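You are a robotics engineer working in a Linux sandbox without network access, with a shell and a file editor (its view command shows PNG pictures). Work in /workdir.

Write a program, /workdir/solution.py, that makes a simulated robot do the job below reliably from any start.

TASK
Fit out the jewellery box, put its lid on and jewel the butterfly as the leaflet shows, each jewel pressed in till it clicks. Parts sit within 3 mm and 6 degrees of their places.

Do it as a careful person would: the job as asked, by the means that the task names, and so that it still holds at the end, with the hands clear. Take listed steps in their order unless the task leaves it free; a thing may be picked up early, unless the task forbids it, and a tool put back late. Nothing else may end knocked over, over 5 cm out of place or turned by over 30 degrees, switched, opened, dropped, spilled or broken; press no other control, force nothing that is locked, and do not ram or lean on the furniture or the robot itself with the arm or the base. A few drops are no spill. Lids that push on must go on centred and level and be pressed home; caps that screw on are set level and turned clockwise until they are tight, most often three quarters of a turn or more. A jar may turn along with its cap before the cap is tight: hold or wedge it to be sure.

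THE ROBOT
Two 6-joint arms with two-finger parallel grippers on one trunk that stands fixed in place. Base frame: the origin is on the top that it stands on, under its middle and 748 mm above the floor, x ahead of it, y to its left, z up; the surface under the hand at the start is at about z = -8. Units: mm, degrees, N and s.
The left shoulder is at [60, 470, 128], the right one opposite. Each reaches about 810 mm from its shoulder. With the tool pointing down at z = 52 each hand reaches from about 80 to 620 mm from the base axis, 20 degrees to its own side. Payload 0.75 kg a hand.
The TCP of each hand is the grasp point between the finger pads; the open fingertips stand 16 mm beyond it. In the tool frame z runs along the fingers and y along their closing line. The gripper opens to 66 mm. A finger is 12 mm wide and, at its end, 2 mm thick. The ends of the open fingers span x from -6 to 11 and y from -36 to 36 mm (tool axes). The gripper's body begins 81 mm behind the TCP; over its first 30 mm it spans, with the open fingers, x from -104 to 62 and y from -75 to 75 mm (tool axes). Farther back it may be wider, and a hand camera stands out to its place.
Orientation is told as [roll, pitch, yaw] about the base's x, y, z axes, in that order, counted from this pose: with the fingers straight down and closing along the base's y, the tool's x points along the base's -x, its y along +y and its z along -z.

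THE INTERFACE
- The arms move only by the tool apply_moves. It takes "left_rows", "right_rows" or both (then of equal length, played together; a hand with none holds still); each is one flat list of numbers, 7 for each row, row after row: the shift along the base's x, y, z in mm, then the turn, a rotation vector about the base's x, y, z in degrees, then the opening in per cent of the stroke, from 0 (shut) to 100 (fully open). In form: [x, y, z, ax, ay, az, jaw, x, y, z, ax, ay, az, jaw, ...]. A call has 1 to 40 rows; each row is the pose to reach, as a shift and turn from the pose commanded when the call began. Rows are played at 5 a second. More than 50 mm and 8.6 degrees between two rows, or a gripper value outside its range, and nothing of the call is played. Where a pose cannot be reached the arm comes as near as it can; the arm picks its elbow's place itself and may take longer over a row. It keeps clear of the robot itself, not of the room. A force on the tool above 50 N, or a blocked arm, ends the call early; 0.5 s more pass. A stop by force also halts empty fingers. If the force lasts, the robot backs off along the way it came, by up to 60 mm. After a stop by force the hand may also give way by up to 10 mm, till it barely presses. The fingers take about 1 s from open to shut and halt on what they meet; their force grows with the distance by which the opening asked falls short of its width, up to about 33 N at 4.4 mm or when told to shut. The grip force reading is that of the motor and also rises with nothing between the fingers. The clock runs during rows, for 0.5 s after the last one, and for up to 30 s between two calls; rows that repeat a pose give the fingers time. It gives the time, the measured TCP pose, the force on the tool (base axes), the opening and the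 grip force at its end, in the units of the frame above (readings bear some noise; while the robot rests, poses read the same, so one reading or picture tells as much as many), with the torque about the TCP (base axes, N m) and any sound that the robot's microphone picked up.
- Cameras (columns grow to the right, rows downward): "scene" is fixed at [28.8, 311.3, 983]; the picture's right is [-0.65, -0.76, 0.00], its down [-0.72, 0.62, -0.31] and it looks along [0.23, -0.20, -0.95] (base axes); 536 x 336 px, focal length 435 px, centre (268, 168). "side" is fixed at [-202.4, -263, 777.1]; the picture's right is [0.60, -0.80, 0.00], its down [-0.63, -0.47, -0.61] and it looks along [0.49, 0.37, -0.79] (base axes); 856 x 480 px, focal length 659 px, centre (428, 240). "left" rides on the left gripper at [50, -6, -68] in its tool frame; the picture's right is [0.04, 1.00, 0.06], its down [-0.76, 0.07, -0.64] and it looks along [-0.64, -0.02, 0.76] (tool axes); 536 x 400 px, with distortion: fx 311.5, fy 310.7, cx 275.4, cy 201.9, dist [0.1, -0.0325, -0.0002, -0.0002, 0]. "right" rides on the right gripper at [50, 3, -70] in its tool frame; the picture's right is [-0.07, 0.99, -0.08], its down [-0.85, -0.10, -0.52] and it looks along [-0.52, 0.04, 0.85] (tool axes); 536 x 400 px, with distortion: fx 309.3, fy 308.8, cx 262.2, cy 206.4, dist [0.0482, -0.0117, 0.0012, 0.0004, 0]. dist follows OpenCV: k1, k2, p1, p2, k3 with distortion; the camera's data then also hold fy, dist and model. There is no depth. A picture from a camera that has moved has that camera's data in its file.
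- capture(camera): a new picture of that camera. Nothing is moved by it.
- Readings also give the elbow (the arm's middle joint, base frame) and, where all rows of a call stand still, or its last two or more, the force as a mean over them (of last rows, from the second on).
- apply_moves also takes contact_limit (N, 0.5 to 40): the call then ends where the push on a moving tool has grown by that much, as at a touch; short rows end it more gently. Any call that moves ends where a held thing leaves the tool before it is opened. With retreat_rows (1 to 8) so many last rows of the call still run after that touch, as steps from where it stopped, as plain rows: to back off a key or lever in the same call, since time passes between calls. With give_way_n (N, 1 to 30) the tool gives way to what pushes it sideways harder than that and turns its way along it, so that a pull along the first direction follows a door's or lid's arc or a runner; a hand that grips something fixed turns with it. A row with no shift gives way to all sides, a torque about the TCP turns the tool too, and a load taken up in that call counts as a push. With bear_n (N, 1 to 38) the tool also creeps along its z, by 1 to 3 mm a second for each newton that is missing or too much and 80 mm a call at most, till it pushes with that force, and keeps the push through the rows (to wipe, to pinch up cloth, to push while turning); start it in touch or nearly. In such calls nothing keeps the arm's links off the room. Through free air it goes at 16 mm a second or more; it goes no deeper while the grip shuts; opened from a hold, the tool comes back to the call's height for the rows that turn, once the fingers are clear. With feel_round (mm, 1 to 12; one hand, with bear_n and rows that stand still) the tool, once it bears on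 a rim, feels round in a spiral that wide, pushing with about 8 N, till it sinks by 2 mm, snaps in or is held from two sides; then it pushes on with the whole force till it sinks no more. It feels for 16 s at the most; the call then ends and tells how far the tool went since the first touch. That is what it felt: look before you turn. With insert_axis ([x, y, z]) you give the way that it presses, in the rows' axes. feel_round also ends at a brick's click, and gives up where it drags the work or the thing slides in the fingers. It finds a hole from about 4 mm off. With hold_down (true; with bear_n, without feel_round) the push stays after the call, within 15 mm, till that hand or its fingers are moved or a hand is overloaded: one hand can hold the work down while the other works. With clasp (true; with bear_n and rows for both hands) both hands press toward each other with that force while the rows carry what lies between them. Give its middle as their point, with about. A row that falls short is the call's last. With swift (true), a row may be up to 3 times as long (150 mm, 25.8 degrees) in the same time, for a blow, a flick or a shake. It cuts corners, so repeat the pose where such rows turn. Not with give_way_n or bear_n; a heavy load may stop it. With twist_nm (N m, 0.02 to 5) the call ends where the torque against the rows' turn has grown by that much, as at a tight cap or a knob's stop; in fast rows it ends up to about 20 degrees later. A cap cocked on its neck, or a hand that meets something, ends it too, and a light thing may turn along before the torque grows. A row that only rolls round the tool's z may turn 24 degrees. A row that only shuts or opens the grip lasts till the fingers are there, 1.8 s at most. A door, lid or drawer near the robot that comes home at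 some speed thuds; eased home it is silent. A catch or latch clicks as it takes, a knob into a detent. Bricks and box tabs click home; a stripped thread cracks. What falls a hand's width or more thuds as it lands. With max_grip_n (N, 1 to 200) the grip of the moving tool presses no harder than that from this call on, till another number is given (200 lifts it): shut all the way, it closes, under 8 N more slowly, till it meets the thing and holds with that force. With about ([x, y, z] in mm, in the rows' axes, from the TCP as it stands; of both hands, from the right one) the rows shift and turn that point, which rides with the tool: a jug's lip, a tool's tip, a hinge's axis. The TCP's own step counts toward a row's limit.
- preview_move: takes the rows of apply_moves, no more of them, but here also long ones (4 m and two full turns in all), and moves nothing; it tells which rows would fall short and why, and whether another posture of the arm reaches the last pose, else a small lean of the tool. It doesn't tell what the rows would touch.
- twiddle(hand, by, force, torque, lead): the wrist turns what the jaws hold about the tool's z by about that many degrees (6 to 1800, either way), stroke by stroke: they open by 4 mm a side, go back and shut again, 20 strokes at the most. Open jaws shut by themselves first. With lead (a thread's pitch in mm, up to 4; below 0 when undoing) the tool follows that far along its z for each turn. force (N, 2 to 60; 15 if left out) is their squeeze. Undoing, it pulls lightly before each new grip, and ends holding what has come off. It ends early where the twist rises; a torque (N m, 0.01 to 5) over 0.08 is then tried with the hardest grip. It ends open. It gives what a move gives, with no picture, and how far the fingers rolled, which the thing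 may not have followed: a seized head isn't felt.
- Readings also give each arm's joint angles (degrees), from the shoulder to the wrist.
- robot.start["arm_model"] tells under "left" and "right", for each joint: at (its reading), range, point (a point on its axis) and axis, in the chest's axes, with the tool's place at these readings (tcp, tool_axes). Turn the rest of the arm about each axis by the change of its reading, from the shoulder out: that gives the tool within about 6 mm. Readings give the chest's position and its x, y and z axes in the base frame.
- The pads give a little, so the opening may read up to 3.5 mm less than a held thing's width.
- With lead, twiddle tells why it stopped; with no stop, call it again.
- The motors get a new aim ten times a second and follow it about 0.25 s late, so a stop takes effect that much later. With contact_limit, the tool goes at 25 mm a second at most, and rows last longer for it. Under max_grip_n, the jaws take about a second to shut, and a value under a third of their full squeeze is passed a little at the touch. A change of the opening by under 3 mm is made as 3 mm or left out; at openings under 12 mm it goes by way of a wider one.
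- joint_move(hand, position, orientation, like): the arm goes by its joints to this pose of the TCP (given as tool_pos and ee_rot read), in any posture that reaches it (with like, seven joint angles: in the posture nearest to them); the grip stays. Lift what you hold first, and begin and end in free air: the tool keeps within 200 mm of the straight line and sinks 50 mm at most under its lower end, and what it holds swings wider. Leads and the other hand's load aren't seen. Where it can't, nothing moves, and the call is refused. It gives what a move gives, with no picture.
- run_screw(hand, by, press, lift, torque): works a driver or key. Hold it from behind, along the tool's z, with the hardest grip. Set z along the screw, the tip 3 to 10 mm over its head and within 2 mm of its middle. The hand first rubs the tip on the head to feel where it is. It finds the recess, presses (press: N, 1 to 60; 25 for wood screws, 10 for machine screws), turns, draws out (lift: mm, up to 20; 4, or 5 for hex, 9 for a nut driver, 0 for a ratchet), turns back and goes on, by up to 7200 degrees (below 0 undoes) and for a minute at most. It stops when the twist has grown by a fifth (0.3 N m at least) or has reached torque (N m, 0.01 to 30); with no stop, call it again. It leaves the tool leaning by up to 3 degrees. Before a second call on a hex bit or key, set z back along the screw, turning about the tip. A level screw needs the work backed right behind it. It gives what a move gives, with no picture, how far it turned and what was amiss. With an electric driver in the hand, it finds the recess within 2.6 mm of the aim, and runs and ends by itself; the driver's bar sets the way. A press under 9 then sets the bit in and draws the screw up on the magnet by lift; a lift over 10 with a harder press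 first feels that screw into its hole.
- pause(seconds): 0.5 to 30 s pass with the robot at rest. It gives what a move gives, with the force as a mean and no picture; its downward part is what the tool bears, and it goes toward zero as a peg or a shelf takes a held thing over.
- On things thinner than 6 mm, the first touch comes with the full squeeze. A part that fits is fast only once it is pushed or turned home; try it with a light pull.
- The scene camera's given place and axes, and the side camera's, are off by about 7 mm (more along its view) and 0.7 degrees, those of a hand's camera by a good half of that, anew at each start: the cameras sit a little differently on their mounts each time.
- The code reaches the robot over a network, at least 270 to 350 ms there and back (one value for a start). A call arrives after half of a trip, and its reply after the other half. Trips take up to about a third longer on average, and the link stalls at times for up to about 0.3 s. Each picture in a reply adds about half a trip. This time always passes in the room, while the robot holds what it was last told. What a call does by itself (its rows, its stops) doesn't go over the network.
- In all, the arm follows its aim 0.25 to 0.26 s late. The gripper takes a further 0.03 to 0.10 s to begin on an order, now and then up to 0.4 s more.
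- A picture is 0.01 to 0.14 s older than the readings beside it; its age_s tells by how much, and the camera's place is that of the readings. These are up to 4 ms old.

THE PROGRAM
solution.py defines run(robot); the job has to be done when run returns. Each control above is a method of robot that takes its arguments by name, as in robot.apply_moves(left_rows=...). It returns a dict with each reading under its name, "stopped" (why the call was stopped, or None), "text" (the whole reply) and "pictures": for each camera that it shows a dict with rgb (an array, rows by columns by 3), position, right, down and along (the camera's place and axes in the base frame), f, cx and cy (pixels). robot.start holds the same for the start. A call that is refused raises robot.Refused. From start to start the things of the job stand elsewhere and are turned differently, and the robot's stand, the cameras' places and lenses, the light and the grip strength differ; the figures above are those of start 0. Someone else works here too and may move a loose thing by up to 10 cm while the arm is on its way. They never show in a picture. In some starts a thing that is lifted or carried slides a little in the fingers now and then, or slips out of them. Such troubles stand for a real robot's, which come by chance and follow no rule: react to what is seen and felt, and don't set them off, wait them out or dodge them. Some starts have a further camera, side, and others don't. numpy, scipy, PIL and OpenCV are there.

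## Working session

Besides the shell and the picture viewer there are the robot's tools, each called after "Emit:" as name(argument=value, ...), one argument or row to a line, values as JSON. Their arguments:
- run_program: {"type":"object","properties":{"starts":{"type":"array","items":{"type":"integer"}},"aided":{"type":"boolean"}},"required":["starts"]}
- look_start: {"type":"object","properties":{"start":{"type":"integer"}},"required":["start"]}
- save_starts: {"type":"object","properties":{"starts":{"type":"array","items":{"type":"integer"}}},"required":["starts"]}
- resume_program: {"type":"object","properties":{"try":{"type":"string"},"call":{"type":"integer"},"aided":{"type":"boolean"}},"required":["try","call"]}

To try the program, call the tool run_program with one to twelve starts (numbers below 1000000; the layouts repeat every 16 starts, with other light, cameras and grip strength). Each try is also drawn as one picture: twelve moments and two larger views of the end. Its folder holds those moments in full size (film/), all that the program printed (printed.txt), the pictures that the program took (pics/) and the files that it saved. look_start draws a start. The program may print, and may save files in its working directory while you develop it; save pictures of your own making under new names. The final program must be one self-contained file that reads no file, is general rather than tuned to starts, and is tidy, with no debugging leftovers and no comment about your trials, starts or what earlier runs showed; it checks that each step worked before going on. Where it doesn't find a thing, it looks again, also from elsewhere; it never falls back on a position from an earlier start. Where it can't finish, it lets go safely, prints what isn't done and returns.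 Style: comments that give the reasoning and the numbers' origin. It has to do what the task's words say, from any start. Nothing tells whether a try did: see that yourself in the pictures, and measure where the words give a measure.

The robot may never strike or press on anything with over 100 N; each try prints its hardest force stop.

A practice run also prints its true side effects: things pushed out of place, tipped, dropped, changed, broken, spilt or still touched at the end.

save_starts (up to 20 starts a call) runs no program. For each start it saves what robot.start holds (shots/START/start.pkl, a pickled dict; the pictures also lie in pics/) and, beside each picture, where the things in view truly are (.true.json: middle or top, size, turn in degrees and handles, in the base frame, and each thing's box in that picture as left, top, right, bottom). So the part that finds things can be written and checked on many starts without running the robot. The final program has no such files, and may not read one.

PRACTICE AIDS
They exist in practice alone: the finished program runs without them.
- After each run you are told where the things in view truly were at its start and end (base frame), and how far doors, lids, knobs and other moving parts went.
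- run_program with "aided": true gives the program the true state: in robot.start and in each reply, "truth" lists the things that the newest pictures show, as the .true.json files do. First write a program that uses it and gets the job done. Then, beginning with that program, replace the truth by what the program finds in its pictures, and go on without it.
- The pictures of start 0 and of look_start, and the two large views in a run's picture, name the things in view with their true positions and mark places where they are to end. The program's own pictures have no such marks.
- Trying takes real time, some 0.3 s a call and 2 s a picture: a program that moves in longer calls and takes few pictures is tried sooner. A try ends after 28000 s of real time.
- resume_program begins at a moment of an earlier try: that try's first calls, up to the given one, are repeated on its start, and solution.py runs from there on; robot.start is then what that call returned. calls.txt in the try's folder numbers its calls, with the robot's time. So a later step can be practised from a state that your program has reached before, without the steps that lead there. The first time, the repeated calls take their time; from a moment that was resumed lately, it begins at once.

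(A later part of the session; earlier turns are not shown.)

```bash
cd /workdir && cat src/45_things* src/50_bench*
```

```text
# ---------------------------------------------------------------------------------------------
# The things on the bench: how each is recognised, gripped and seated.
# ---------------------------------------------------------------------------------------------

COARSE, FINE = (16, 10, 6, 3, 2, 2), (8, 5, 3, 2, 2)       # reaches of a fit, in pixels
JEWELS = {"small pink jewel": (SMALL, PINK), "small teal jewel": (SMALL, TEAL), "small blue jewel": (SMALL, BLUE),
          "large teal jewel": (LARGE, TEAL), "large purple jewel": (LARGE, PURPLE)}


def best_fit(fits, least_share):
    """The fit that explains the most edges, with a fine for those that it misses; None if all are poor."""
    return max((fit for fit in fits if fit.share > least_share and fit.found > 20),
               key=lambda fit: fit.found * (1 - 0.4 / fit.share), default=None)


class Thing:
    """A thing with edges for the camera, and blocks (lowest corner, highest corner) to keep clear of."""

    rounding = 0.0

    def __init__(self, name, blocks):
        self.name, self.blocks = name, np.array(blocks, float)
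        self.hull = np.vstack([grid(*block.T) for block in self.blocks])
        self.pose, self.lost = None, True
        self.guests = []         # the parts that are seated in it

    def bare(self, edges, eye):
        """Those of its edges that its guests do not hide."""
        return unhidden(edges, eye, [bounds(apply(part.seat, part.hull), 1) for part in self.guests])

    def distances(self, points):
        """How far each point is from each block; below zero it is inside."""
        local = apply(inverse(self.pose), points).reshape(-1, 1, 3)
        out = np.maximum(self.blocks[:, 0] - local, local - self.blocks[:, 1])
        aside = norm(out[..., :2].clip(0)) + out[..., :2].max(2).clip(None, 0) - self.rounding
        out = np.stack([aside, out[..., 2]], -1)
        return norm(out.clip(0)) + out.max(2).clip(None, 0)

    def track(self, views, doubt):
        """Correct its place by about so many mm, and its yaw by half as many degrees. False if it is not there."""
        spread = np.array([1, 1, 0.3, 0.01, 0.01, 0.5]) * doubt
        fit = best_fit([fit_pose(views, self.edges, self.pose, spread, COARSE if doubt > 2 else FINE,
                                 axes=pose(R=self.pose[:3, :3].T))], 0.6)
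        if fit:
            self.pose = fit.pose
        return bool(fit)


class Box(Thing):
    def __init__(self):
        super().__init__("box", BOX_BLOCKS)

    def edges(self, eye):
        return self.bare(box_edges(eye), eye)

    def clasp_votes(self, view):
        """Above zero if the picture shows the bright clasp on the -y wall or bare wood on the other."""
        votes = 0.0
        for side in (1, -1):
            wall = grid((-6, 0, 6, -36, -30, -24, 24, 30, 36), (-side * (BOX_Y + 1),), (31, 35, 39))
            pixels = view.project(apply(self.pose, wall)).reshape(3, -1, 2)
            eye = apply(inverse(self.pose), view.pose[:3, 3]) - wall.mean(0)
            seen = view.shows(pixels).all(1)
            if angle_between(eye, -side * Y) < 75 and seen[0] and seen[1:].any():
                middle, *beside = sample(view.rgb, pixels[seen])[..., 1].mean(1)
                votes += side * np.clip(middle / (np.mean(beside) + 1e-6) - 1.25, -0.2, 0.2)
        return votes


class Board(Thing):
    edges = staticmethod(board_edges)

    def __init__(self):
        super().__init__("board", [((-BOARD_X, -BOARD_Y, 0), (BOARD_X, BOARD_Y, BOARD_TOP))])


class Grasp:
    """The tool's pose in a part's frame: spun about the part's z, and leant about the closing line."""

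    def __init__(self, tip, spin, lean, width, cost=0.0):
        R = rot_z(spin) @ rot_y(lean) @ FINGERS_DOWN
        self.pose, self.lean, self.width, self.cost = pose(tip - R @ TIP, R), lean, width, cost


class Part(Thing):
    """A thing that has to be brought to its seat, a pose in the frame of its host."""

    host = seat = None
    pressed = False
    symmetry = (0, 180)          # turns about its z that make no difference
    look_from = 160.0
    sight_lines = (-Z, -Z)       # the ways to look at it, in its own frame
    most_lean = 30               # of the fingers, while they seat it
    drop = 0.0                   # it is let go this far over its seat
    guided = 3.5                 # this far over that, it has found its way in
    press = 16.0                 # N to push it home with
    leeway = (2.5, 2.5, 2.5, 4, 2, 3)        # how far it may be seen off its seat, along and about its own axes

    def __init__(self, name, blocks):
        super().__init__(name, blocks)
        self.kinds = [name]

    @property
    def done(self):
        return self.host is not None and self in self.host.guests

    @property
    def pose(self):
        """Once it is seated, it and its host move as one."""
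        return self.host.pose @ self.seat if self.done else self.loose_pose

    @pose.setter
    def pose(self, T):
        if self.done:
            self.host.pose = T @ inverse(self.seat)
        self.loose_pose = T

    def alike(self, T):
        return [T @ pose(R=rot_z(yaw)) for yaw in self.symmetry]

    def off_seat(self):
        """Shift and turn from its seat."""
        return min((pose_twist(inverse(T) @ self.pose) for T in self.alike(self.host.pose @ self.seat)),
                   key=lambda off: norm(off[3:]))

    def turns_left(self, tilt):
        """How many more times it has to be turned over if it is let go at this tilt."""
        return 0 if tilt < 1 else np.inf

    def in_hand(self, view, grip):
        """Fits of how it sits in the fingers. The grip has the tool's axes and lies where the fingers press."""
        return [fit_pose([view], self.edges, self.pose, self.slack, COARSE, axes=grip)]

    def in_box(self, views, edges=None, least_share=0.8):
        """A fit of it standing in its seat, where the box and the other parts hide much of it; or None."""
        def showing(eye):
            return unhidden((edges or self.edges)(eye), eye, blocks)

        hulls = [grid(*block.T) for block in self.host.blocks] + [apply(p.seat, p.hull) for p in self.host.guests]
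        blocks = [bounds(apply(inverse(self.seat), hull)) for hull in hulls]
        fit = fit_pose(views, showing, self.host.pose @ self.seat, (2, 2, 1, 0.5, 0.3, 2), FINE)
        return best_fit([fit], least_share)


class Divider(Part):
    look_from = 200.0
    sight_lines = ((0, 0.45, -1), (0, -0.45, -1))
    guided = 6.0
    leeway = (3, 2.5, 3, 4, 2, 3)

    def __init__(self, name, half):
        super().__init__(name, [np.outer((-1, 1), (half, DIVIDER_HALF, DIVIDER_TOP))])
        self.half = half
        # It has only a millimetre of play, so it goes in aslant, well clear of the wall at its lower end. That end
        # then nudges the box ahead of itself while the other end comes down, which therefore cannot miss.
        rim, slant = BOX_TOP - FLOOR, rot_y(-np.degrees(6 / half))
        self.way_in = [pose((x, 0, z - DIVIDER_TOP), R) @ pose(Z * DIVIDER_TOP) for x, z, R in (
            (3, rim + 10, slant), (3, rim + 1, slant), (-2, rim - 1, slant),
            (-3.5, rim - 6, np.eye(3)), (-3, 4, np.eye(3)))]

    def edges(self, eye):
        return divider_edges(self.half)

    def grasps(self):
        # Clear of the notches; 10 mm deep leaves the fingertips above the clips and the jewels.
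        places = (0, 14, -14, 46, -46) if self.half > 70 else (16, -16, 28, -28)
        return [Grasp((x, 0, DIVIDER_TOP - 10), 0, lean, 2 * DIVIDER_HALF, 0.25 * abs(x))
                for x in places for lean in range(-30, 31, 10)]

    def in_hand(self, view, grip):
        # It is seen end on, so a slide cannot be told from a swivel; but it swivels far more easily.
        return [fit_pose([view], self.edges, self.pose @ grip @ pose(R=rot_y(swivel)) @ inverse(grip),
                         (0.4, 0.3, 0.4, 0.5, 4, 1), COARSE, axes=grip) for swivel in (0, 7, -7, 14, -14, 21, -21)]

    def recognise(self, views):
        starts = [(x, y, 0, 0, pitch) for x, y, pitch in np.vstack([(0, 0, 0), 7 * np.eye(3), -7 * np.eye(3)])]
        return best_fit([fit_pose(views, self.edges, self.pose, (6, 6, 3, 0.1, 6, 4), COARSE, starts)], 0.8)


class Pad(Part):
    edges = staticmethod(pad_edges)
    most_lean = 20
    drop = 9.0                   # there is no room for the open fingers beside it in its cell
    way_in = [pose(Z * 44), pose(Z * drop)]
    press = 0.0
    leeway = (2.3, 2.3, 3, 5, 5, 5)

    def __init__(self):
        super().__init__("ring pad", [(-PAD_HALVES, PAD_HALVES)])

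    def grasps(self):
        found = []
        for spin, lean in itertools.product((0, 90), range(-180, 180, 10)):
            up = (rot_z(spin) @ rot_y(lean))[:, 2]
            surface = 1 / np.abs(up / PAD_HALVES).max()
            found.append(Grasp(up * (surface - 13), spin, lean, 2 * PAD_HALVES[0 if spin else 1]))
        return found

    def in_hand(self, view, grip):
        def squashed(eye):
            points, directions, signs = pad_edges(eye / scale)
            return points * scale, unit(directions * scale), signs

        scale = np.where(np.abs(grip[:3, 1]) > 0.7, view.gap / 2 / PAD_HALVES, 1)
        return [fit_pose([view], squashed, self.pose, (1.5, 0.2, 1, 0.5, 3, 0.5), COARSE, axes=grip)]

    def in_box(self, views):
        return super().in_box(views, partial(pad_edges, in_cell=True), 0.55)

    def turns_left(self, tilt):
        return tilt / 40 if tilt < 30 else 1 + abs(tilt - 90) / 40 if tilt < 115 else np.inf

    def recognise(self, views):
        places = grid(*[np.arange(-12.5, 13, 2.5)] * 2, (-11, -5, 0, 5, 11)) + self.pose[:3, 3]
        guesses = []
        for face, count in ((np.eye(3), 4), (rot_y(90), 3), (rot(X * 90), 3), (rot_y(180), 2)):
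            guesses += match(views, pad_edges, [rot_z(yaw) @ face for yaw in range(0, 360, 11)], places, 1.5)[:count]
        return best_fit([fit_pose(views, pad_edges, T, (4, 4, 4, 10, 10, 10), COARSE) for T in guesses], 0.55)


class Lid(Part):
    symmetry = (0,)
    look_from = 220.0
    most_lean = 20
    way_in = [pose(Z * 10)]      # its lip is 6 mm deep
    press = 30.0
    slack = (2, 1, 2, 2, 3, 2)               # how far it may be off in the fingers, along and about the tool's axes
    leeway = (150, 150, 2.5, 1.5, 1.2, 60)   # level and at this height, its lip can only be inside the box

    def __init__(self):
        super().__init__("lid", [((-BOX_X, -BOX_Y, -LID_FACE), (BOX_X, BOX_Y, 0)), HANDLE_BLOCK])

    def edges(self, eye):
        return self.bare(lid_edges(eye), eye)

    def grasps(self):
        return [Grasp(Z * (4 + abs(lean) / 12), spin, lean, 15) for spin in (90, 270) for lean in range(-20, 21, 10)]

    def recognise(self, views):
        return best_fit([fit_pose(views, self.edges, self.pose, (8, 8, 5, 4, 4, 4), (24,) + COARSE)], 0.75)


class Jewel(Part):
    """A jewel, or a spot that may be one. Its kinds are those that it could still turn out to be."""

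    symmetry = range(0, 360, 15)
    look_from = 140.0
    most_lean = 10
    way_in = [pose(Z * 9.5)]     # its peg is 6 mm long, and snaps in over the last 2 mm
    press = 36.0
    slack = (1.5, 0.3, 0.3, 0.5, 1, 0.1)
    leeway = (2.5, 2.5, 4, 6, 6, 180)

    def __init__(self, kinds, T):
        super().__init__("jewel", [((0, 0, -BEZEL), (0, 0, 2 * BEZEL))])
        self.pose, self.lost = T, False
        self.narrow_to(kinds)

    def narrow_to(self, kinds):
        self.kinds = kinds
        self.rounding, self.colour = max(JEWELS[kind] for kind in kinds)
        self.hull = np.vstack([ring(PEG_RADIUS - 0.5, 16, -PEG_END), ring(0.96 * self.rounding, 24, -BEZEL),
                               ring(self.rounding, 24, BEZEL), ring(self.rounding / 2, 8, BEZEL + self.rounding / 2)])

    def edges(self, eye):
        return jewel_edges(self.rounding, self.colour, eye)

    def grasps(self):
        # From above the tips stop short of the bezel's foot; from the side they go well past its widest part.
        return [Grasp(rot_y(lean)[:, 2] * -(1.7 + 2.3 * np.sin(np.radians(lean)) ** 2), 0, lean, 2 * self.rounding)
                for lean in range(-180, 180, 5)]

    def turns_left(self, tilt):
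        # Up to 55 degrees it falls onto peg and rim, up to 105 onto its side, and beyond that back onto its crown.
        return 0 if tilt < 1 else 1 + abs(tilt - 35) / 200 if tilt < 52 else 2 + (max(tilt - 95, 0) / 10) ** 2

    def recognise(self, views):
        places = grid(*[np.arange(-10.5, 11, 1.5)] * 2, (-6, -3, 0, 3)) + self.pose[:3, 3]
        fits = []
        for kind in self.kinds:
            radius, colour = JEWELS[kind]
            edges = partial(jewel_edges, radius, colour)
            # It stands, lies on peg and rim, leans on something, lies on its side or on its crown.
            for slant, loose in ((0, 0), (74 - 3.3 * radius, 3), (68, 5), (93, 2), (180, 0)):
                turns = [rot_z(yaw) @ rot_y(slant) for yaw in range(0, 360, 20 if loose else 360)]
                for T in match(views, edges, turns, places, 0.8)[:2]:
                    fit = fit_pose(views, edges, T, (3, 3, 2, 3 * loose + 0.01, loose + 0.01, 0.01), FINE)
                    fit.kind, fit.worth = kind, fit.share * true_colours(views, edges, fit.pose, colour)
                    fits.append(fit)
        fit = max(fits, key=lambda fit: fit.worth)
        if fit.worth < 0.5 or fit.share < 0.65:
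            return None
        # On its crown it shows only its size.
        self.narrow_to([kind for kind in self.kinds if JEWELS[kind][0] == JEWELS[fit.kind][0]]
                       if tilt(fit.pose) > 150 else [fit.kind])
        return fit


def true_colours(views, edges, T, colour):
    """For a jewel at this pose: the share of its edges that have the stone's colour, or none, just inside them."""
    right = [False]
    for view in views:
        seen = inverse(view.pose) @ T
        points, directions, signs = edges(inverse(seen)[:3, 3])
        pixels, normals = view.trace(seen, points, directions)
        pixels += normals * np.where(signs == ANY, 2.0, 1.2)[:, None] * view.focal[0] / seen[2, 3]
        tints = {hue: tint(sample(view.rgb, pixels), hue) for hue in HUES}
        most = np.max(list(tints.values()), 0)
        right += list(np.where(signs == ANY, most < 0.35, tints[colour] >= most.clip(0.22))[view.shows(pixels)])
    return np.mean(right)

# ---------------------------------------------------------------------------------------------
# The bench: how the hands get about without touching anything, and how they are calibrated.
# ---------------------------------------------------------------------------------------------

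CRUISE = 105.0           # of the lowest point of hand and load over the table; the lidded box is 82 mm high
TRUNK_RADIUS = 60.0


def finger_points(gap):
    """Points on the outside of both fingers, which widen like wedges from their tips (tool frame)."""
    points = WEDGE + Y * gap / 2
    return np.vstack([points, points * MIRROR_Y])


WEDGE = np.array([(x, y, TIP[2] - back) for back in (0, 3, 6, 10, 15, 21, 28, 36, 45, 54)
                  for x in np.linspace(-3.5 - 0.36 * back, 7.5 + 0.2 * back, 4) for y in (0.1 * back, 2 + 0.44 * back)])


def hand_turn(yaw, lean=(0, 0, 0)):
    """The fingers pointing down, turned by the yaw and then leant by a rotation vector."""
    return rot(lean) @ rot_z(yaw) @ FINGERS_DOWN


class Bench:
    """The arms and the things, with the ways to look at those and to calibrate on them."""

    def __init__(self, robot):
        self.robot = robot
        self.left, self.right = self.arms = Arm(robot, "left"), Arm(robot, "right")
        self.working = None
        self.table = -5.0
        self.box, self.board, self.lid, self.pad = Box(), Board(), Lid(), Pad()
        self.dividers = [Divider("long divider", 80.5), Divider("short divider", 55.5), Divider("short divider", 55.5)]
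        self.jewels = []
        self.sightings = []

    def parts(self):
        return [*self.dividers, self.pad, self.lid, *self.jewels]

    def placed(self, but=None):
        """The things that are known to lie about."""
        return [thing for thing in (self.box, self.board, *self.parts())
                if not thing.lost and thing not in (but, self.left.load, self.right.load)]

    def gaps(self, points, but=None):
        """How near these points come to the trunk, to the leaflet and to each block of the things close by."""
        # The leaflet stands behind the kit and leans back; the wall here is a safe stand-in for it.
        behind = max([420] + [apply(thing.pose, thing.hull)[:, 0].max() + 15 for thing in self.placed()
                              if thing is but or thing not in self.jewels])
        gaps = [norm(points[:, :2]).min() - TRUNK_RADIUS, behind + (points @ (-1, 0, 0.5)).min() - 0.5 * self.table]
        for thing in self.placed(but):
            if norm(points - thing.pose[:3, 3]).min() < norm(thing.hull).max() + 60:
                gaps += list(thing.distances(points).min(0))
        return np.array(gaps)

    def hand_gaps(self, T, opening, but=None):
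        """The same for a hand, and the table. The coarse points of its body count as 8 mm nearer."""
        fingers, body = apply(T, finger_points(opening)), apply(T, HAND_POINTS)
        return np.r_[self.gaps(fingers, but), fingers[:, 2].min() - self.table + 2,
                     self.gaps(body, but) - 8, body[:, 2].min() - self.table - 8]

    def nearer_arm(self, point):
        return min(self.arms, key=lambda arm: norm(arm.shoulder - point))

    def lifted(self, arm, T):
        return shifted(T, Z * max(self.table + CRUISE - arm.lowest(T), 0))

    def park(self):
        if self.working:
            self.travel(self.working, pose((300, 1.15 * self.working.shoulder[1], 230), FINGERS_DOWN))
        self.working = None

    def travel(self, arm, T):
        """Bring a hand to a pose in free air, over the top of the things, while the other keeps out of the way."""
        if self.working is not arm:
            self.park()
        self.working = arm
        if not arm.aim_known:
            arm.glide(self.lifted(arm, arm.tool()), step=20)
            arm.rehome(arm.tool())
        start = arm.tool()
        if norm((T - start)[:2, 3]) < 25 and np.abs(arm.joints_for(T) - arm.q).max() < 15:
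            return arm.glide(T, step=20)
        arm.swing(self.lifted(arm, start), self.lifted(arm, T), T)

    def viewpoints(self, arm, point, distance, aside=0.0):
        """Poses of a hand in reach, with their joints, from which its camera sees a point above the fingers."""
        sight = apply(arm.mount, unit((aside, -0.4 if arm.load else -0.22, 1)) * distance)
        leans = np.vstack([(0, 0, 0), ring(14, 6), ring(28, 8)])
        for yaw, lean in itertools.product(range(-180, 180, 20), leans):
            R = hand_turn(yaw, lean)
            T = pose(point - R @ sight, R)
            if arm.lowest(T) > self.table + (CRUISE if arm.load else 0.3 * min(distance, 200)) and arm.margin(T) > 3:
                yield T, arm.joints_for(T)

    def hidden(self, point, T, arm):
        """Whether something stands between a point and the camera of a hand at this pose."""
        way = unit((T @ arm.mount)[:3, 3] - point)
        return self.gaps(point + np.outer(np.arange(24, 100, 3), way)).min() < 2

    def look_at(self, arm, point, distance, way=-Z, unlike=()):
        """A picture of a point, taken about along a way, with little travel, and not from where others were."""
        def cost(option):
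            eye = (option[0] @ arm.mount)[:3, 3]
            crowd = sum(max(28 - angle_between(eye - point, view.pose[:3, 3] - point), 0) for view in unlike)
            return angle_between(point - eye, way) + 0.15 * np.abs(option[1] - arm.q).max() + 2 * crowd

        if arm.opening < STROKE and not arm.load:
            arm.jaws(STROKE)
        for stretch in (1, 1.25, 1.6, 2, 2.5):
            clear = (T for T, _ in sorted(self.viewpoints(arm, point, distance * stretch), key=cost)
                     if self.hand_gaps(T, STROKE).min() > 0.11 * min(distance, 200))
            options = list(itertools.islice(clear, 25))
            if options:
                self.travel(arm, min(options, key=lambda T: self.hidden(point, T, arm)))
                return arm.look().without([arm.load] if arm.load else [])
        raise Trouble(f"the {arm.name} camera cannot get a view of {np.round(point)}")

    def circle(self, arm, point, count):
        """Pictures of a point from poses as unlike each other as can be, so that every joint's error shows."""
        options = []
        for distance, aside in itertools.product(range(220, 500, 50), (0, 0.4, -0.4)):
            if (distance < 330 and not aside) or len(options) < 60:
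                options += [(T, q) for T, q in self.viewpoints(arm, point, distance, aside)
                            if angle_between((T @ arm.mount)[:3, 3] - point, Z) < 54
                            and self.hand_gaps(T, STROKE).min() > 24]
        if not options:
            return
        joints = np.array([q for _, q in options]) * (2, 1.5, 1, 2, 2, 1)
        chosen = [norm(joints - joints.mean(0)).argmin()]
        while len(chosen) < count:
            chosen.append(norm(joints[:, None] - joints[chosen]).min(1).argmax())
        for index in sorted(chosen, key=lambda index: joints[index, 5] * -np.sign(arm.q[5])):
            self.travel(arm, options[index][0])
            yield arm.look()

    def height(self, thing):
        """How high the origin of box or lid is over the table."""
        return 0.0 if thing is self.box else LID_ON_BOX if self.lid.pressed else LID_FACE

    def spot(self, thing, views, middle, radius):
        """The box or the lid in pictures whose own pose may be centimetres and degrees off; or None."""
        middle = np.r_[middle[:2], self.table + self.height(thing)]
        guesses = scan(views, thing.edges(Z * 1000), middle, radius, range(0, 360, 4), 4, 4)
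        fits = [fit_pose(views, thing.edges, T, (15, 15, 15, 4, 4, 4), COARSE, grid([0], [0], (-10, 0, 10)))
                for _, T in guesses]
        return best_fit([fit for fit in fits if fit.found > 170 - 8 * len(thing.guests)], 0.8)

    def sight(self, thing, view, middle, radius):
        fit = self.spot(thing, [view], middle, radius)
        if fit:
            self.sightings.append((thing, view, inverse(view.pose) @ fit.pose))
            thing.pose, thing.lost = level(fit.pose), False
        return fit

    def adjust(self):
        """Fit the arms' errors and the table's height so that box and lid lie level and alike in all pictures.

        The pictures are compared in pairs, with a loss that levels off, so a thing may have been moved in between.
        """
        spread = np.r_[np.tile([1, 0.5, 0.5, 3, 3, 4, 6, 6, 6, 0.5, 0.5, 0.5, 2, 2, 2, 0.4, 0.4, 0.4], 2), 8]
        pairs = np.array([(i, j) for i, j in itertools.combinations(range(len(self.sightings)), 2)
                          if self.sightings[i][0] is self.sightings[j][0]], int).reshape(-1, 2)
        heights = [self.height(thing) for thing, _, _ in self.sightings]

        def misses(values):
            self.left.errors, self.right.errors, (rise,) = np.split(values * spread, (18, 36))
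            self.table = rise - 5
            T = np.array([view.arm.tool(view.q) @ view.arm.mount @ seen for _, view, seen in self.sightings])
            places = np.c_[T[:, :2, 3], heading(T[:, :, 0].T)]
            apart = places[pairs[:, 0]] - places[pairs[:, 1]]
            apart[:, 2] = 2 * wrap(apart[:, 2], 180)
            # One picture gives a place to about 0.5 mm and a tilt to about 0.006.
            return np.r_[(T[:, 2, 3] - heights - self.table) / 0.5, T[:, :2, 2].ravel() / 0.006,
                         apart.ravel() / 1.5, values]

        values = np.zeros(37)
        for scale in (8, 3, 1.5):
            best = least_squares(misses, values, loss="cauchy", f_scale=scale, max_nfev=15, ftol=1e-4)
            values = best.x
        misses(values)
        for arm, slope in zip(self.arms, np.split(best.jac / spread, (18, 36), axis=1)):
            arm.certainty = slope.T @ slope
        for thing, view, seen in self.sightings:
            view.arm.register(view)
            T = view.pose @ seen
            thing.pose = pose((*T[:2, 3], self.table + self.height(thing)), rot_z(heading(T[:3, 0])))

    def polish(self, arm, views, things):
        """Refine an arm's errors on the edges of things that stand level, in pictures from all round."""
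        def moved(k, values):
            *shift, yaw = values[18 + 4 * k:][:4]
            return things[k].pose @ pose(shift, rot_z(yaw))

        def place(view, k, values):
            return inverse(arm.tool(view.q, arm.errors + values[:18]) @ arm.mount) @ moved(k, values)

        views = [view for view in views if view.arm is arm]
        covariance = block_diag(np.linalg.inv(arm.certainty), *[np.diag([3, 3, 0.4, 2]) ** 2] * len(things))
        fit = fit_edges([(view, thing.edges, partial(place, view, k))
                         for view in views for k, thing in enumerate(things)], covariance, FINE)
        arm.errors = arm.errors + fit.values[:18]
        for k, thing in enumerate(things):
            thing.pose = moved(k, fit.values)
        for view in views:
            arm.register(view)

    def calibrate(self):
        for arm in self.arms:
            arm.rehome(shifted(arm.tool(), Z * 15))
            views = []
            for opening in (20, 42, STROKE):
                arm.jaws(opening)
                views.append(arm.look())
            arm.fit_mount(views)
        self.working = self.right
        missing = [self.box, self.lid]
        for point in grid((280, 200, 340), (150, 400, 0, 570, 280, -150)):
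            if missing:
                view = self.look_at(self.left, point, 380)
                missing = [thing for thing in missing if not self.sight(thing, view, point, 220)]
        if missing:
            raise Trouble(f"the {missing[0].name} is nowhere to be seen")
        for arm, thing, count in ((self.left, self.lid, 6), (self.left, self.box, 8), (self.right, self.box, 10)):
            for view in self.circle(arm, thing.pose[:3, 3] + Z * 30 * (thing is self.box), count):
                self.sight(thing, view, thing.pose[:3, 3], 130)
            if thing is self.box:
                self.adjust()
```

```bash
cd /workdir && cat src/60_stock* src/70_plan* src/80_fit*
```

```text
# ---------------------------------------------------------------------------------------------
# Finding the things, and finding them again when they have moved.
# ---------------------------------------------------------------------------------------------

class Stock(Bench):
    """Keeps track of where everything lies."""

    def close_views(self, arm, point, distance, ways=(-Z, -Z)):
        first = self.look_at(arm, point, distance, ways[0])
        return [first, self.look_at(arm, point, distance, ways[1], unlike=[first])]

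    def locate(self, thing, arm):
        """Search for box or lid round its last place, then measure it from close by."""
        middle, facing, views, thing.lost = thing.pose[:3, 3], thing.pose[:3, 0], [], True
        for shift in np.vstack([(0, 0, 0), ring(80, 4), Y * 220, Y * -220]):
            views.append(self.look_at(arm, middle + shift, 320, unlike=views[-1:]))
            fit = self.spot(thing, views[-1:], middle + shift, 170) or self.spot(thing, views, middle, 170)
            if not fit:
                continue
            # The box looks alike both ways round, but being pushed does not turn it that far.
            yaw = heading(fit.pose[:3, 0]) + 180 * (thing is self.box and fit.pose[:3, 0] @ facing < 0)
            thing.pose, thing.lost = pose((*fit.pose[:2, 3], self.table + self.height(thing)), rot_z(yaw)), False
            thing.lost = not thing.track(self.close_views(arm, apply(thing.pose, thing.hull).mean(0), 230), 4)
            if not thing.lost:
                return
        raise Trouble(f"the {thing.name} is nowhere to be seen")

    def find_clasp(self):
        """Tell the box's front from its back, by the pictures from all round it and if need be by more."""
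        views = [view for thing, view, seen in self.sightings
                 if thing is self.box and norm((view.pose @ seen - self.box.pose)[:3, 3]) < 5]
        for side in (1, -1, 1, -1, 0):
            votes = sum(self.box.clasp_votes(view) for view in views)
            if abs(votes) > 0.3 * abs(side):
                self.box.pose = self.box.pose @ pose(R=rot_z(180 * (votes < 0)))
                return
            wall = apply(self.box.pose, (0, side * BOX_Y, 35))
            views.append(self.look_at(self.nearer_arm(wall), wall, 230, self.box.pose[:3, :3] @ (0, -side, -1),
                                      views[-2:]))
        raise Trouble("the clasp cannot be made out")

    def survey(self, wide):
        """Pictures of the parts' side of the bench, which is to the right of the box; or of all of it."""
        rows = np.arange(-500, 700, 110) if wide else self.box.pose[1, 3] + np.arange(-420, 0, 110)
        views = []
        for k, y in enumerate(rows[::-1]):
            for x in (200, 340)[::(-1) ** k]:
                point = np.array([x, y, self.table + 15])
                views.append(self.look_at(self.nearer_arm(point), point, 260))
        return views

    def find_board(self, views, middle, radius):
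        hits = scan(views, board_edges(Z), middle, radius, range(0, 360, 3), 3)
        fit = best_fit([fit_pose(views, board_edges, T, (4, 4, 1, 0.1, 0.1, 3), FINE) for _, T in hits], 0.45)
        if fit:
            self.board.pose, self.board.lost = fit.pose, False

    def find_dividers(self, views, middle, radius):
        for divider in self.dividers:
            if not divider.done:
                hits = [hit for floor in (BOARD_TOP, 0) for hit in
                        scan(views, divider.edges(Z), middle + Z * (floor + DIVIDER_TOP), radius, range(0, 180, 2), 2)]
                fit = best_fit([fit_pose(views, divider.edges, T, (4, 3, 2, 0.1, 0.5, 2), FINE)
                                for score, T in hits if score > 0.2], 0.8)
                divider.lost = not fit
                if fit:
                    divider.pose = fit.pose
                    views = [view.without([divider]) for view in views]

    def leads(self, views, middle, radius, colours, width):
        """(strength, place, colour) of what may be a part of this width on the table or on the box, the best first."""
        found = []
        known = [thing for thing in self.placed() if thing is not self.board]
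        for floor, reach, hidden in ((middle, radius, known),
                                     (self.box.pose[:3, 3] + Z * (52 if self.lid.done else 20), 130, self.lid.guests)):
            cell = 1.35 + width / 48
            places = level_grid(floor + Z * (8 + width / 4), cell, int(2 * reach / cell))
            flat = [top_down(view.without(hidden), places) for view in views]
            # Many things are grey, so a grey spot counts for less.
            found += [(strength * (0.7 if colour == ANY else 1), place, colour)
                      for colour in colours for strength, place in spots(flat, places, colour, width)
                      if (floor is middle) != (np.abs(apply(inverse(self.box.pose), place)[:2]) < (BOX_X, BOX_Y)).all()]
        # Spots at the far back are more likely drawings on the leaflet.
        return sorted((lead for lead in found if lead[0] > 0.13), key=lambda lead: (lead[1][0] > 440, -lead[0]))

    def find_pad(self, views, middle, radius):
        self.pad.lost = True
        for _, place, _ in self.leads(views, middle, radius, [PURPLE], 80)[:3]:
            self.pad.pose = pose(place)
            if self.inspect(self.pad, self.nearer_arm(place)):
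                return

    def find_jewels(self, views, middle, radius, trust_colours):
        self.jewels = [jewel for jewel in self.jewels if jewel.done]
        leads = self.leads(views, middle, radius, [ANY, *HUES], 32)
        for strength, place, _ in leads:
            if len(self.jewels) < 16 and all(norm(jewel.pose[:3, 3] - place) > 15 for jewel in self.jewels):
                colours = [lead[2] for lead in leads if norm(lead[1] - place) < 15 and lead[0] > 0.7 * strength]
                self.jewels.append(Jewel([kind for kind, (_, colour) in JEWELS.items()
                                          if colour in colours or ANY in colours or not trust_colours], pose(place)))

    def take_stock(self, wide=False):
        """Find the board and all loose parts but the lid. The first time, the arms are also calibrated there."""
        views, first_time = self.survey(wide), self.board.lost
        middle = np.array([290, 100 if wide else self.box.pose[1, 3] - 250, self.table])
        area = middle, 620 if wide else 280
        self.find_board(views, *area)
        self.find_dividers([view.without([self.box]) for view in views], *area)
        if first_time and not self.board.lost:
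            for arm, count in ((self.right, 6), (self.left, 4)):
                views += self.circle(arm, self.board.pose[:3, 3], count)
                self.polish(arm, views, [thing for thing in (self.board, *self.dividers) if not thing.lost])
        if not self.pad.done:
            self.jewels = []
            self.find_pad(views, *area)
        self.find_jewels(views, *area, trust_colours=not wide)

    def inspect(self, part, arm):
        """Look closely at a part, and at its host if it is in or on that. False if the part is not there."""
        part.lost, host, fit = True, part.host, None
        ways = np.array(part.sight_lines) @ rot_z(heading(part.pose[:3, 0])).T
        views = self.close_views(arm, part.pose[:3, 3], part.look_from, ways)
        hosted = host and part is not self.lid and norm(part.off_seat()[:3]) < 30
        if hosted:
            place = inverse(host.pose) @ part.pose
            if not host.track([view.without([part]) for view in views], 3):
                self.locate(host, arm)
                views = self.close_views(arm, (host.pose @ place)[:3, 3], part.look_from, ways)
            part.pose = host.pose @ place
            fit = part.in_box(views) if host is self.box else None
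        fit = fit or part.recognise(views)
        if not fit:
            return False
        part.pose, part.lost = fit.pose, False
        if part in self.jewels and tilt(part.pose) < 5 and not hosted:
            # Two pictures leave its height in doubt, but it can only stand on table or board, or in a hole of that.
            rests = self.table + np.array([PEG_END, BOARD_TOP + BEZEL, BOARD_TOP + PEG_END]) - part.pose[2, 3]
            rise = min(rests, key=abs)
            if abs(rise) < 4:
                part.pose = shifted(part.pose, Z * 0.7 * rise)
        return True

    def fetch(self, kind, host, seat):
        """A loose part of this kind, freshly seen; the one that was on its way to this seat comes first."""
        fitter = self.nearer_arm((host.pose @ seat)[:3, 3])
        for search in range(3):
            if search and kind in self.lid.kinds:
                self.locate(self.lid, self.nearer_arm(self.lid.pose[:3, 3]))
            elif search:
                self.take_stock(wide=search > 1)
            for part in sorted(self.parts(), key=lambda part: (part.seat is not seat, len(part.kinds) > 2)):
                if kind in part.kinds and not part.done and not part.lost:
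                    part.host, part.seat, place = host, seat, part.pose[:3, 3]
                    arm = fitter if norm((fitter.shoulder - place)[:2]) < 600 else self.nearer_arm(place)
                    if self.inspect(part, arm) and kind in part.kinds:
                        return part
        raise Trouble(f"the {kind} is nowhere to be seen")

# ---------------------------------------------------------------------------------------------
# Choosing hand and grip. Costs are in points; setting a part down to take it anew costs REGRASP.
# ---------------------------------------------------------------------------------------------

REGRASP = 30.0
Station = namedtuple("Station", "cost pose opening")       # a part's pose, and how far the fingers open there


class Planner(Stock):
    """Finds the cheapest way for a part to its seat: at once, or by way of the table."""

    def strain(self, arm, T):
        """The cost of an awkward posture."""
        lean, slant = angle_between(T[:3, 2], -Z), abs(90 - angle_between(T[:3, 1], Z))
        margin = arm.margin(shifted(T, Z * 20)) if lean < 46 and slant < 30 else -1
        return 0.25 * lean + 0.4 * slant + 1.5 * max(12 - margin, 0) if margin > 0 else np.inf

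    def best_station(self, arm, part, grasp, options, limit=np.inf):
        """Of some (cost, pose) for a part, that where the hand has the easiest posture and the most room."""
        best = Station(np.inf, None, None)
        for cost, T in sorted(((cost + self.strain(arm, T @ grasp.pose), T) for cost, T in options if cost < limit),
                              key=lambda option: option[0]):
            for slack, fine in ((5, 0), (2.5, 4)):
                if cost + fine < min(best.cost, limit):
                    gaps = self.hand_gaps(T @ grasp.pose, grasp.width + 2 * slack, part)
                    total = cost + fine + 0.6 * ((6 - gaps).clip(0) ** 2).sum()
                    if total < best.cost and gaps.min() > -2:
                        best = Station(total, T, grasp.width + 2 * slack)
        return best

    def at_seat(self, arm, part, grasp):
        seats = part.alike(shifted(part.host.pose @ part.seat, Z * part.drop))
        return self.best_station(arm, part, grasp, [(0, T) for T in seats if abs(grasp.lean) <= part.most_lean])

    def at_table(self, arm, part, grasp, spot, limit=np.inf):
        """The best way to set a part down at a spot, as nearly upright as the grip allows."""
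        options = []
        for lean in range(-45, 46, 5):
            R = hand_turn(0, Y * lean) @ grasp.pose[:3, :3].T
            cost = REGRASP * (1 + part.turns_left(angle_between(R[:, 2], Z)))
            place = (*spot, self.table - (part.hull @ R[2]).min())
            options += [(cost, pose(place, rot_z(yaw) @ R)) for yaw in range(0, 360, 20)]
        return self.best_station(arm, part, grasp, options, limit)

    def free_spot(self, arm, part):
        """A clear place on the table that both this hand and the one nearer to the seat can reach."""
        seat = (part.host.pose @ part.seat)[:3, 3]
        places = grid(range(130, 400, 10), range(-400, 660, 10), [self.table + 8])
        room = np.min([norm(places) - TRUNK_RADIUS] + [thing.distances(places).min(1) for thing in self.placed(part)], 0)
        cost = 0.03 * (norm(part.hull[:, :2]).max() + 50 - room).clip(0) ** 2 + 0.03 * norm(places - part.pose[:3, 3])
        for user in (arm, self.nearer_arm(seat)):
            # With the fingers straight down an arm reaches from 170 to 585 mm.
            cost += 0.01 * (np.abs(norm((places - user.shoulder)[:, :2]) - 380) - 140).clip(0) ** 2
        return places[cost.argmin(), :2]

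    def plan(self, part):
        """The hand, the grip and the station for picking a part up."""
        grasps = part.grasps()
        seatings = {(arm, grasp): self.at_seat(arm, part, grasp).cost for arm in self.arms for grasp in grasps}
        easiest = min(seatings.values())
        if easiest == np.inf:
            raise Trouble(f"no hand reaches the seat of the {part.name}")
        best, choice = np.inf, None
        for arm in self.arms:
            spot = self.free_spot(arm, part)
            for grasp in sorted(grasps, key=lambda grasp: abs(grasp.lean)):
                start = self.best_station(arm, part, grasp, [(grasp.cost, T) for T in part.alike(part.pose)], best)
                if start.cost < best:
                    onward = seatings[arm, grasp] - easiest
                    onward = min(onward, self.at_table(arm, part, grasp, spot, min(onward, best - start.cost)).cost)
                    if start.cost + onward < best:
                        best, choice = start.cost + onward, (arm, grasp, start, onward == seatings[arm, grasp] - easiest)
        if not choice:
            raise Trouble(f"no hand can get at the {part.name}")
        return choice

# ---------------------------------------------------------------------------------------------
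# The job.
# ---------------------------------------------------------------------------------------------

# Where a part does not go in, it is tried again as before, and then a little to each side (mm).
NUDGES = np.vstack([np.zeros((2, 3)), ring(1.2, 4)[[0, 2, 1, 3]], ring(2.2, 6)])


class Fitter(Planner):
    """Picks the parts up, carries them and seats them."""

    def pick(self, arm, part, grasp, opening):
        def goal(back=0.0):
            return shifted(part.pose @ grasp.pose, up * back)

        # The way down lies in the plane of the fingers, so that neither brushes the part.
        across = (part.pose @ grasp.pose)[:3, 1]
        up = unit(Z - across * across[2])
        self.travel(arm, self.lifted(arm, goal(40)))
        arm.jaws(opening)
        for back, doubt in ((40, 3), (22, 1)):
            arm.glide(goal(back), step=20)
            if not part.track([arm.look()], doubt):
                raise Trouble(f"the {part.name} is no longer where it was")
        arm.settle(goal(18), 1.0)
        arm.glide(goal(), step=4, learn=False)
        arm.lower(goal(), 1.5)
        if arm.over(goal()) > 2.5:
            raise Trouble(f"the fingers met something on their way to the {part.name}")
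        # The jaws centre and align the part; along their faces it stays as it is.
        off = pose_twist(inverse(arm.tool()) @ goal()) * (1, 0, 1, 0, 1, 0)
        arm.jaws(0)
        if not 0.45 * grasp.width < arm.gap < grasp.width + 2:
            arm.jaws(opening)
            raise Trouble(f"the fingers missed the {part.name}")
        arm.load, arm.grasp, arm.hold = part, grasp, twist_pose(off) @ inverse(grasp.pose)
        part.pressed = False
        arm.glide(shifted(arm.tool(), Z * 35), step=6)
        self.check_hold(arm, arm.look())

    def check_hold(self, arm, view):
        """See how the load sits in the fingers; it may have slid."""
        part = arm.load
        if arm.gap < 0.3 * arm.grasp.width:
            raise Trouble(f"the {part.name} has slipped out")
        fit = best_fit(part.in_hand(view, inverse(arm.hold) @ pose(TIP - 4 * Z)), 0.5)
        if fit:
            part.pose, arm.hold = fit.pose, inverse(arm.tool()) @ fit.pose

    def let_go(self, arm, opening):
        arm.load.pose = arm.tool() @ arm.hold
        arm.load = None
        arm.jaws(opening)
        arm.glide(self.lifted(arm, arm.tool()))

    def set_down(self, arm):
        part = arm.load
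        station = self.at_table(arm, part, arm.grasp, self.free_spot(arm, part))
        if station.pose is None:
            raise Trouble(f"there is no room to set the {part.name} down")
        self.travel(arm, shifted(station.pose @ inverse(arm.hold), Z * 25))
        self.check_hold(arm, arm.look())
        T = station.pose @ inverse(arm.hold)
        arm.glide(shifted(T, Z * 6), step=6)
        arm.lower(T)
        arm.bear(0)
        self.let_go(arm, station.opening)

    def press(self, arm, part):
        """Push harder step by step, up to the part's force or a step beyond its click."""
        for force in np.arange(8, part.press + 1, 4):
            clicked = arm.clicks
            arm.bear(force)
            if clicked or force + 4 > part.press or arm.push > 42:       # the robot would stop at a reading of 50 N
                arm.bear(0)
                break
        part.pressed = arm.clicks > 0 or part not in self.jewels

    def seat(self, arm):
        def goal(stage, nudge=(0, 0, 0)):
            return host.pose @ seat @ shifted(stage, nudge) @ inverse(arm.hold)

        def aim(height, doubt):
            self.travel(arm, goal(part.way_in[0], Z * height))
            view = arm.look()
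            self.check_hold(arm, view)
            # The lid fills the picture, so it goes by the last sight of the box and by touch.
            if part is not self.lid and not host.track([view.without([part])], doubt) and doubt > 1:
                host.lost = True
                raise Trouble(f"the {host.name} is no longer where it was")

        part, host = arm.load, arm.load.host
        station = self.at_seat(arm, part, arm.grasp)
        if station.pose is None:
            raise Trouble(f"the seat of the {part.name} is out of reach")
        seat = inverse(host.pose) @ shifted(station.pose, -Z * part.drop)
        for nudge in NUDGES:
            aim(45, 3)
            aim(6, 1)
            way = [goal(stage, nudge) for stage in part.way_in]
            arm.glide(way[0], step=3)
            arm.settle(way[0])
            arm.clicks = 0
            if way[1:]:
                arm.glide(*way[1:], step=1.5, learn=False)
            end = shifted(way[-1], Z * (part.drop - part.way_in[-1][2, 3]))
            arm.lower(end, -5 if part.press else 1)
            if -4.5 < arm.over(end) < part.guided:
                self.press(arm, part)
                return self.let_go(arm, station.opening)
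            arm.glide(shifted(arm.tool(), Z * (8 - arm.over(way[0]))), step=4)
        host.lost = True
        raise Trouble(f"the {part.name} does not go in")

    def push_home(self, part):
        """Press on the crown of a jewel that has not clicked, with the tips of the shut fingers."""
        arm, crown = self.nearer_arm(part.pose[:3, 3]), Grasp(Z * part.hull[:, 2].max(), 0, 0, -5)
        station = self.best_station(arm, part, crown, [(0, T) for T in part.alike(part.host.pose @ part.seat)])
        if station.pose is None:
            raise Trouble(f"the {part.name} is out of reach")
        T = station.pose @ crown.pose
        self.travel(arm, shifted(T, Z * 30))
        arm.jaws(0)
        arm.glide(shifted(T, Z * 7))
        arm.clicks = 0
        arm.lower(T)
        self.press(arm, part)
        arm.bear(0)
        arm.glide(self.lifted(arm, arm.tool()))

    def carry(self, part):
        """Take a part to its seat, or else to a place on the table from which that can be done."""
        arm, grasp, start, direct = self.plan(part)
        part.pose = start.pose
        self.pick(arm, part, grasp, start.opening)
        if not direct:
            return self.set_down(arm)
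        try:
            self.seat(arm)
        except Trouble as trouble:
            if part is self.lid or not part.host.lost:
                raise
            print(f"{trouble}; looking again")
            self.locate(part.host, arm)
            self.seat(arm)

    def recover(self):
        """After a mishap: get the hand empty and clear."""
        arm = self.working
        if arm.load and arm.gap < 0.3 * arm.grasp.width:
            arm.load.pose = arm.tool() @ arm.hold
            arm.load.lost, arm.load = True, None
        self.travel(arm, self.lifted(arm, arm.tool()))
        if arm.load:
            self.set_down(arm)

    def fit(self, kind, host, seat):
        """Bring a part of this kind to its seat. True once it is seen there, pressed home."""
        troubles = 0
        for _ in range(14):
            try:
                if troubles:
                    self.recover()
                if host.lost:
                    self.locate(host, self.nearer_arm(host.pose[:3, 3]))
                part = self.fetch(kind, host, seat)
                if host.lost:
                    continue
                if (np.abs(part.off_seat()) > part.leeway).any():
                    self.carry(part)
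                elif part in self.jewels and not part.pressed:
                    self.push_home(part)
                else:
                    host.guests.append(part)
                    return True
            except (Trouble, self.robot.Refused) as trouble:
                print(f"{trouble}; looking again")
                troubles += 1
                if troubles > 5:
                    break
        return False

    def steps(self):
        """(kind, host, seat) in the leaflet's order. The pad goes in the middle cell on the clasp's side."""
        standing = FLOOR + DIVIDER_TOP
        steps = [("long divider", self.box, pose(Z * standing))]
        steps += [("short divider", self.box, pose((x, 0, standing), rot_z(90))) for x in (SLOT_X, -SLOT_X)]
        steps += [("ring pad", self.box, pose((0, -(INNER_Y + DIVIDER_HALF) / 2, FLOOR + PAD_HALVES[2]))),
                  ("lid", self.box, pose(Z * LID_ON_BOX))]
        return steps + [(kind, self.lid, pose(hole + Z * BEZEL))
                        for kind, pair in zip(JEWELS, LID_HOLES.reshape(-1, 2, 3)) for hole in pair]
```

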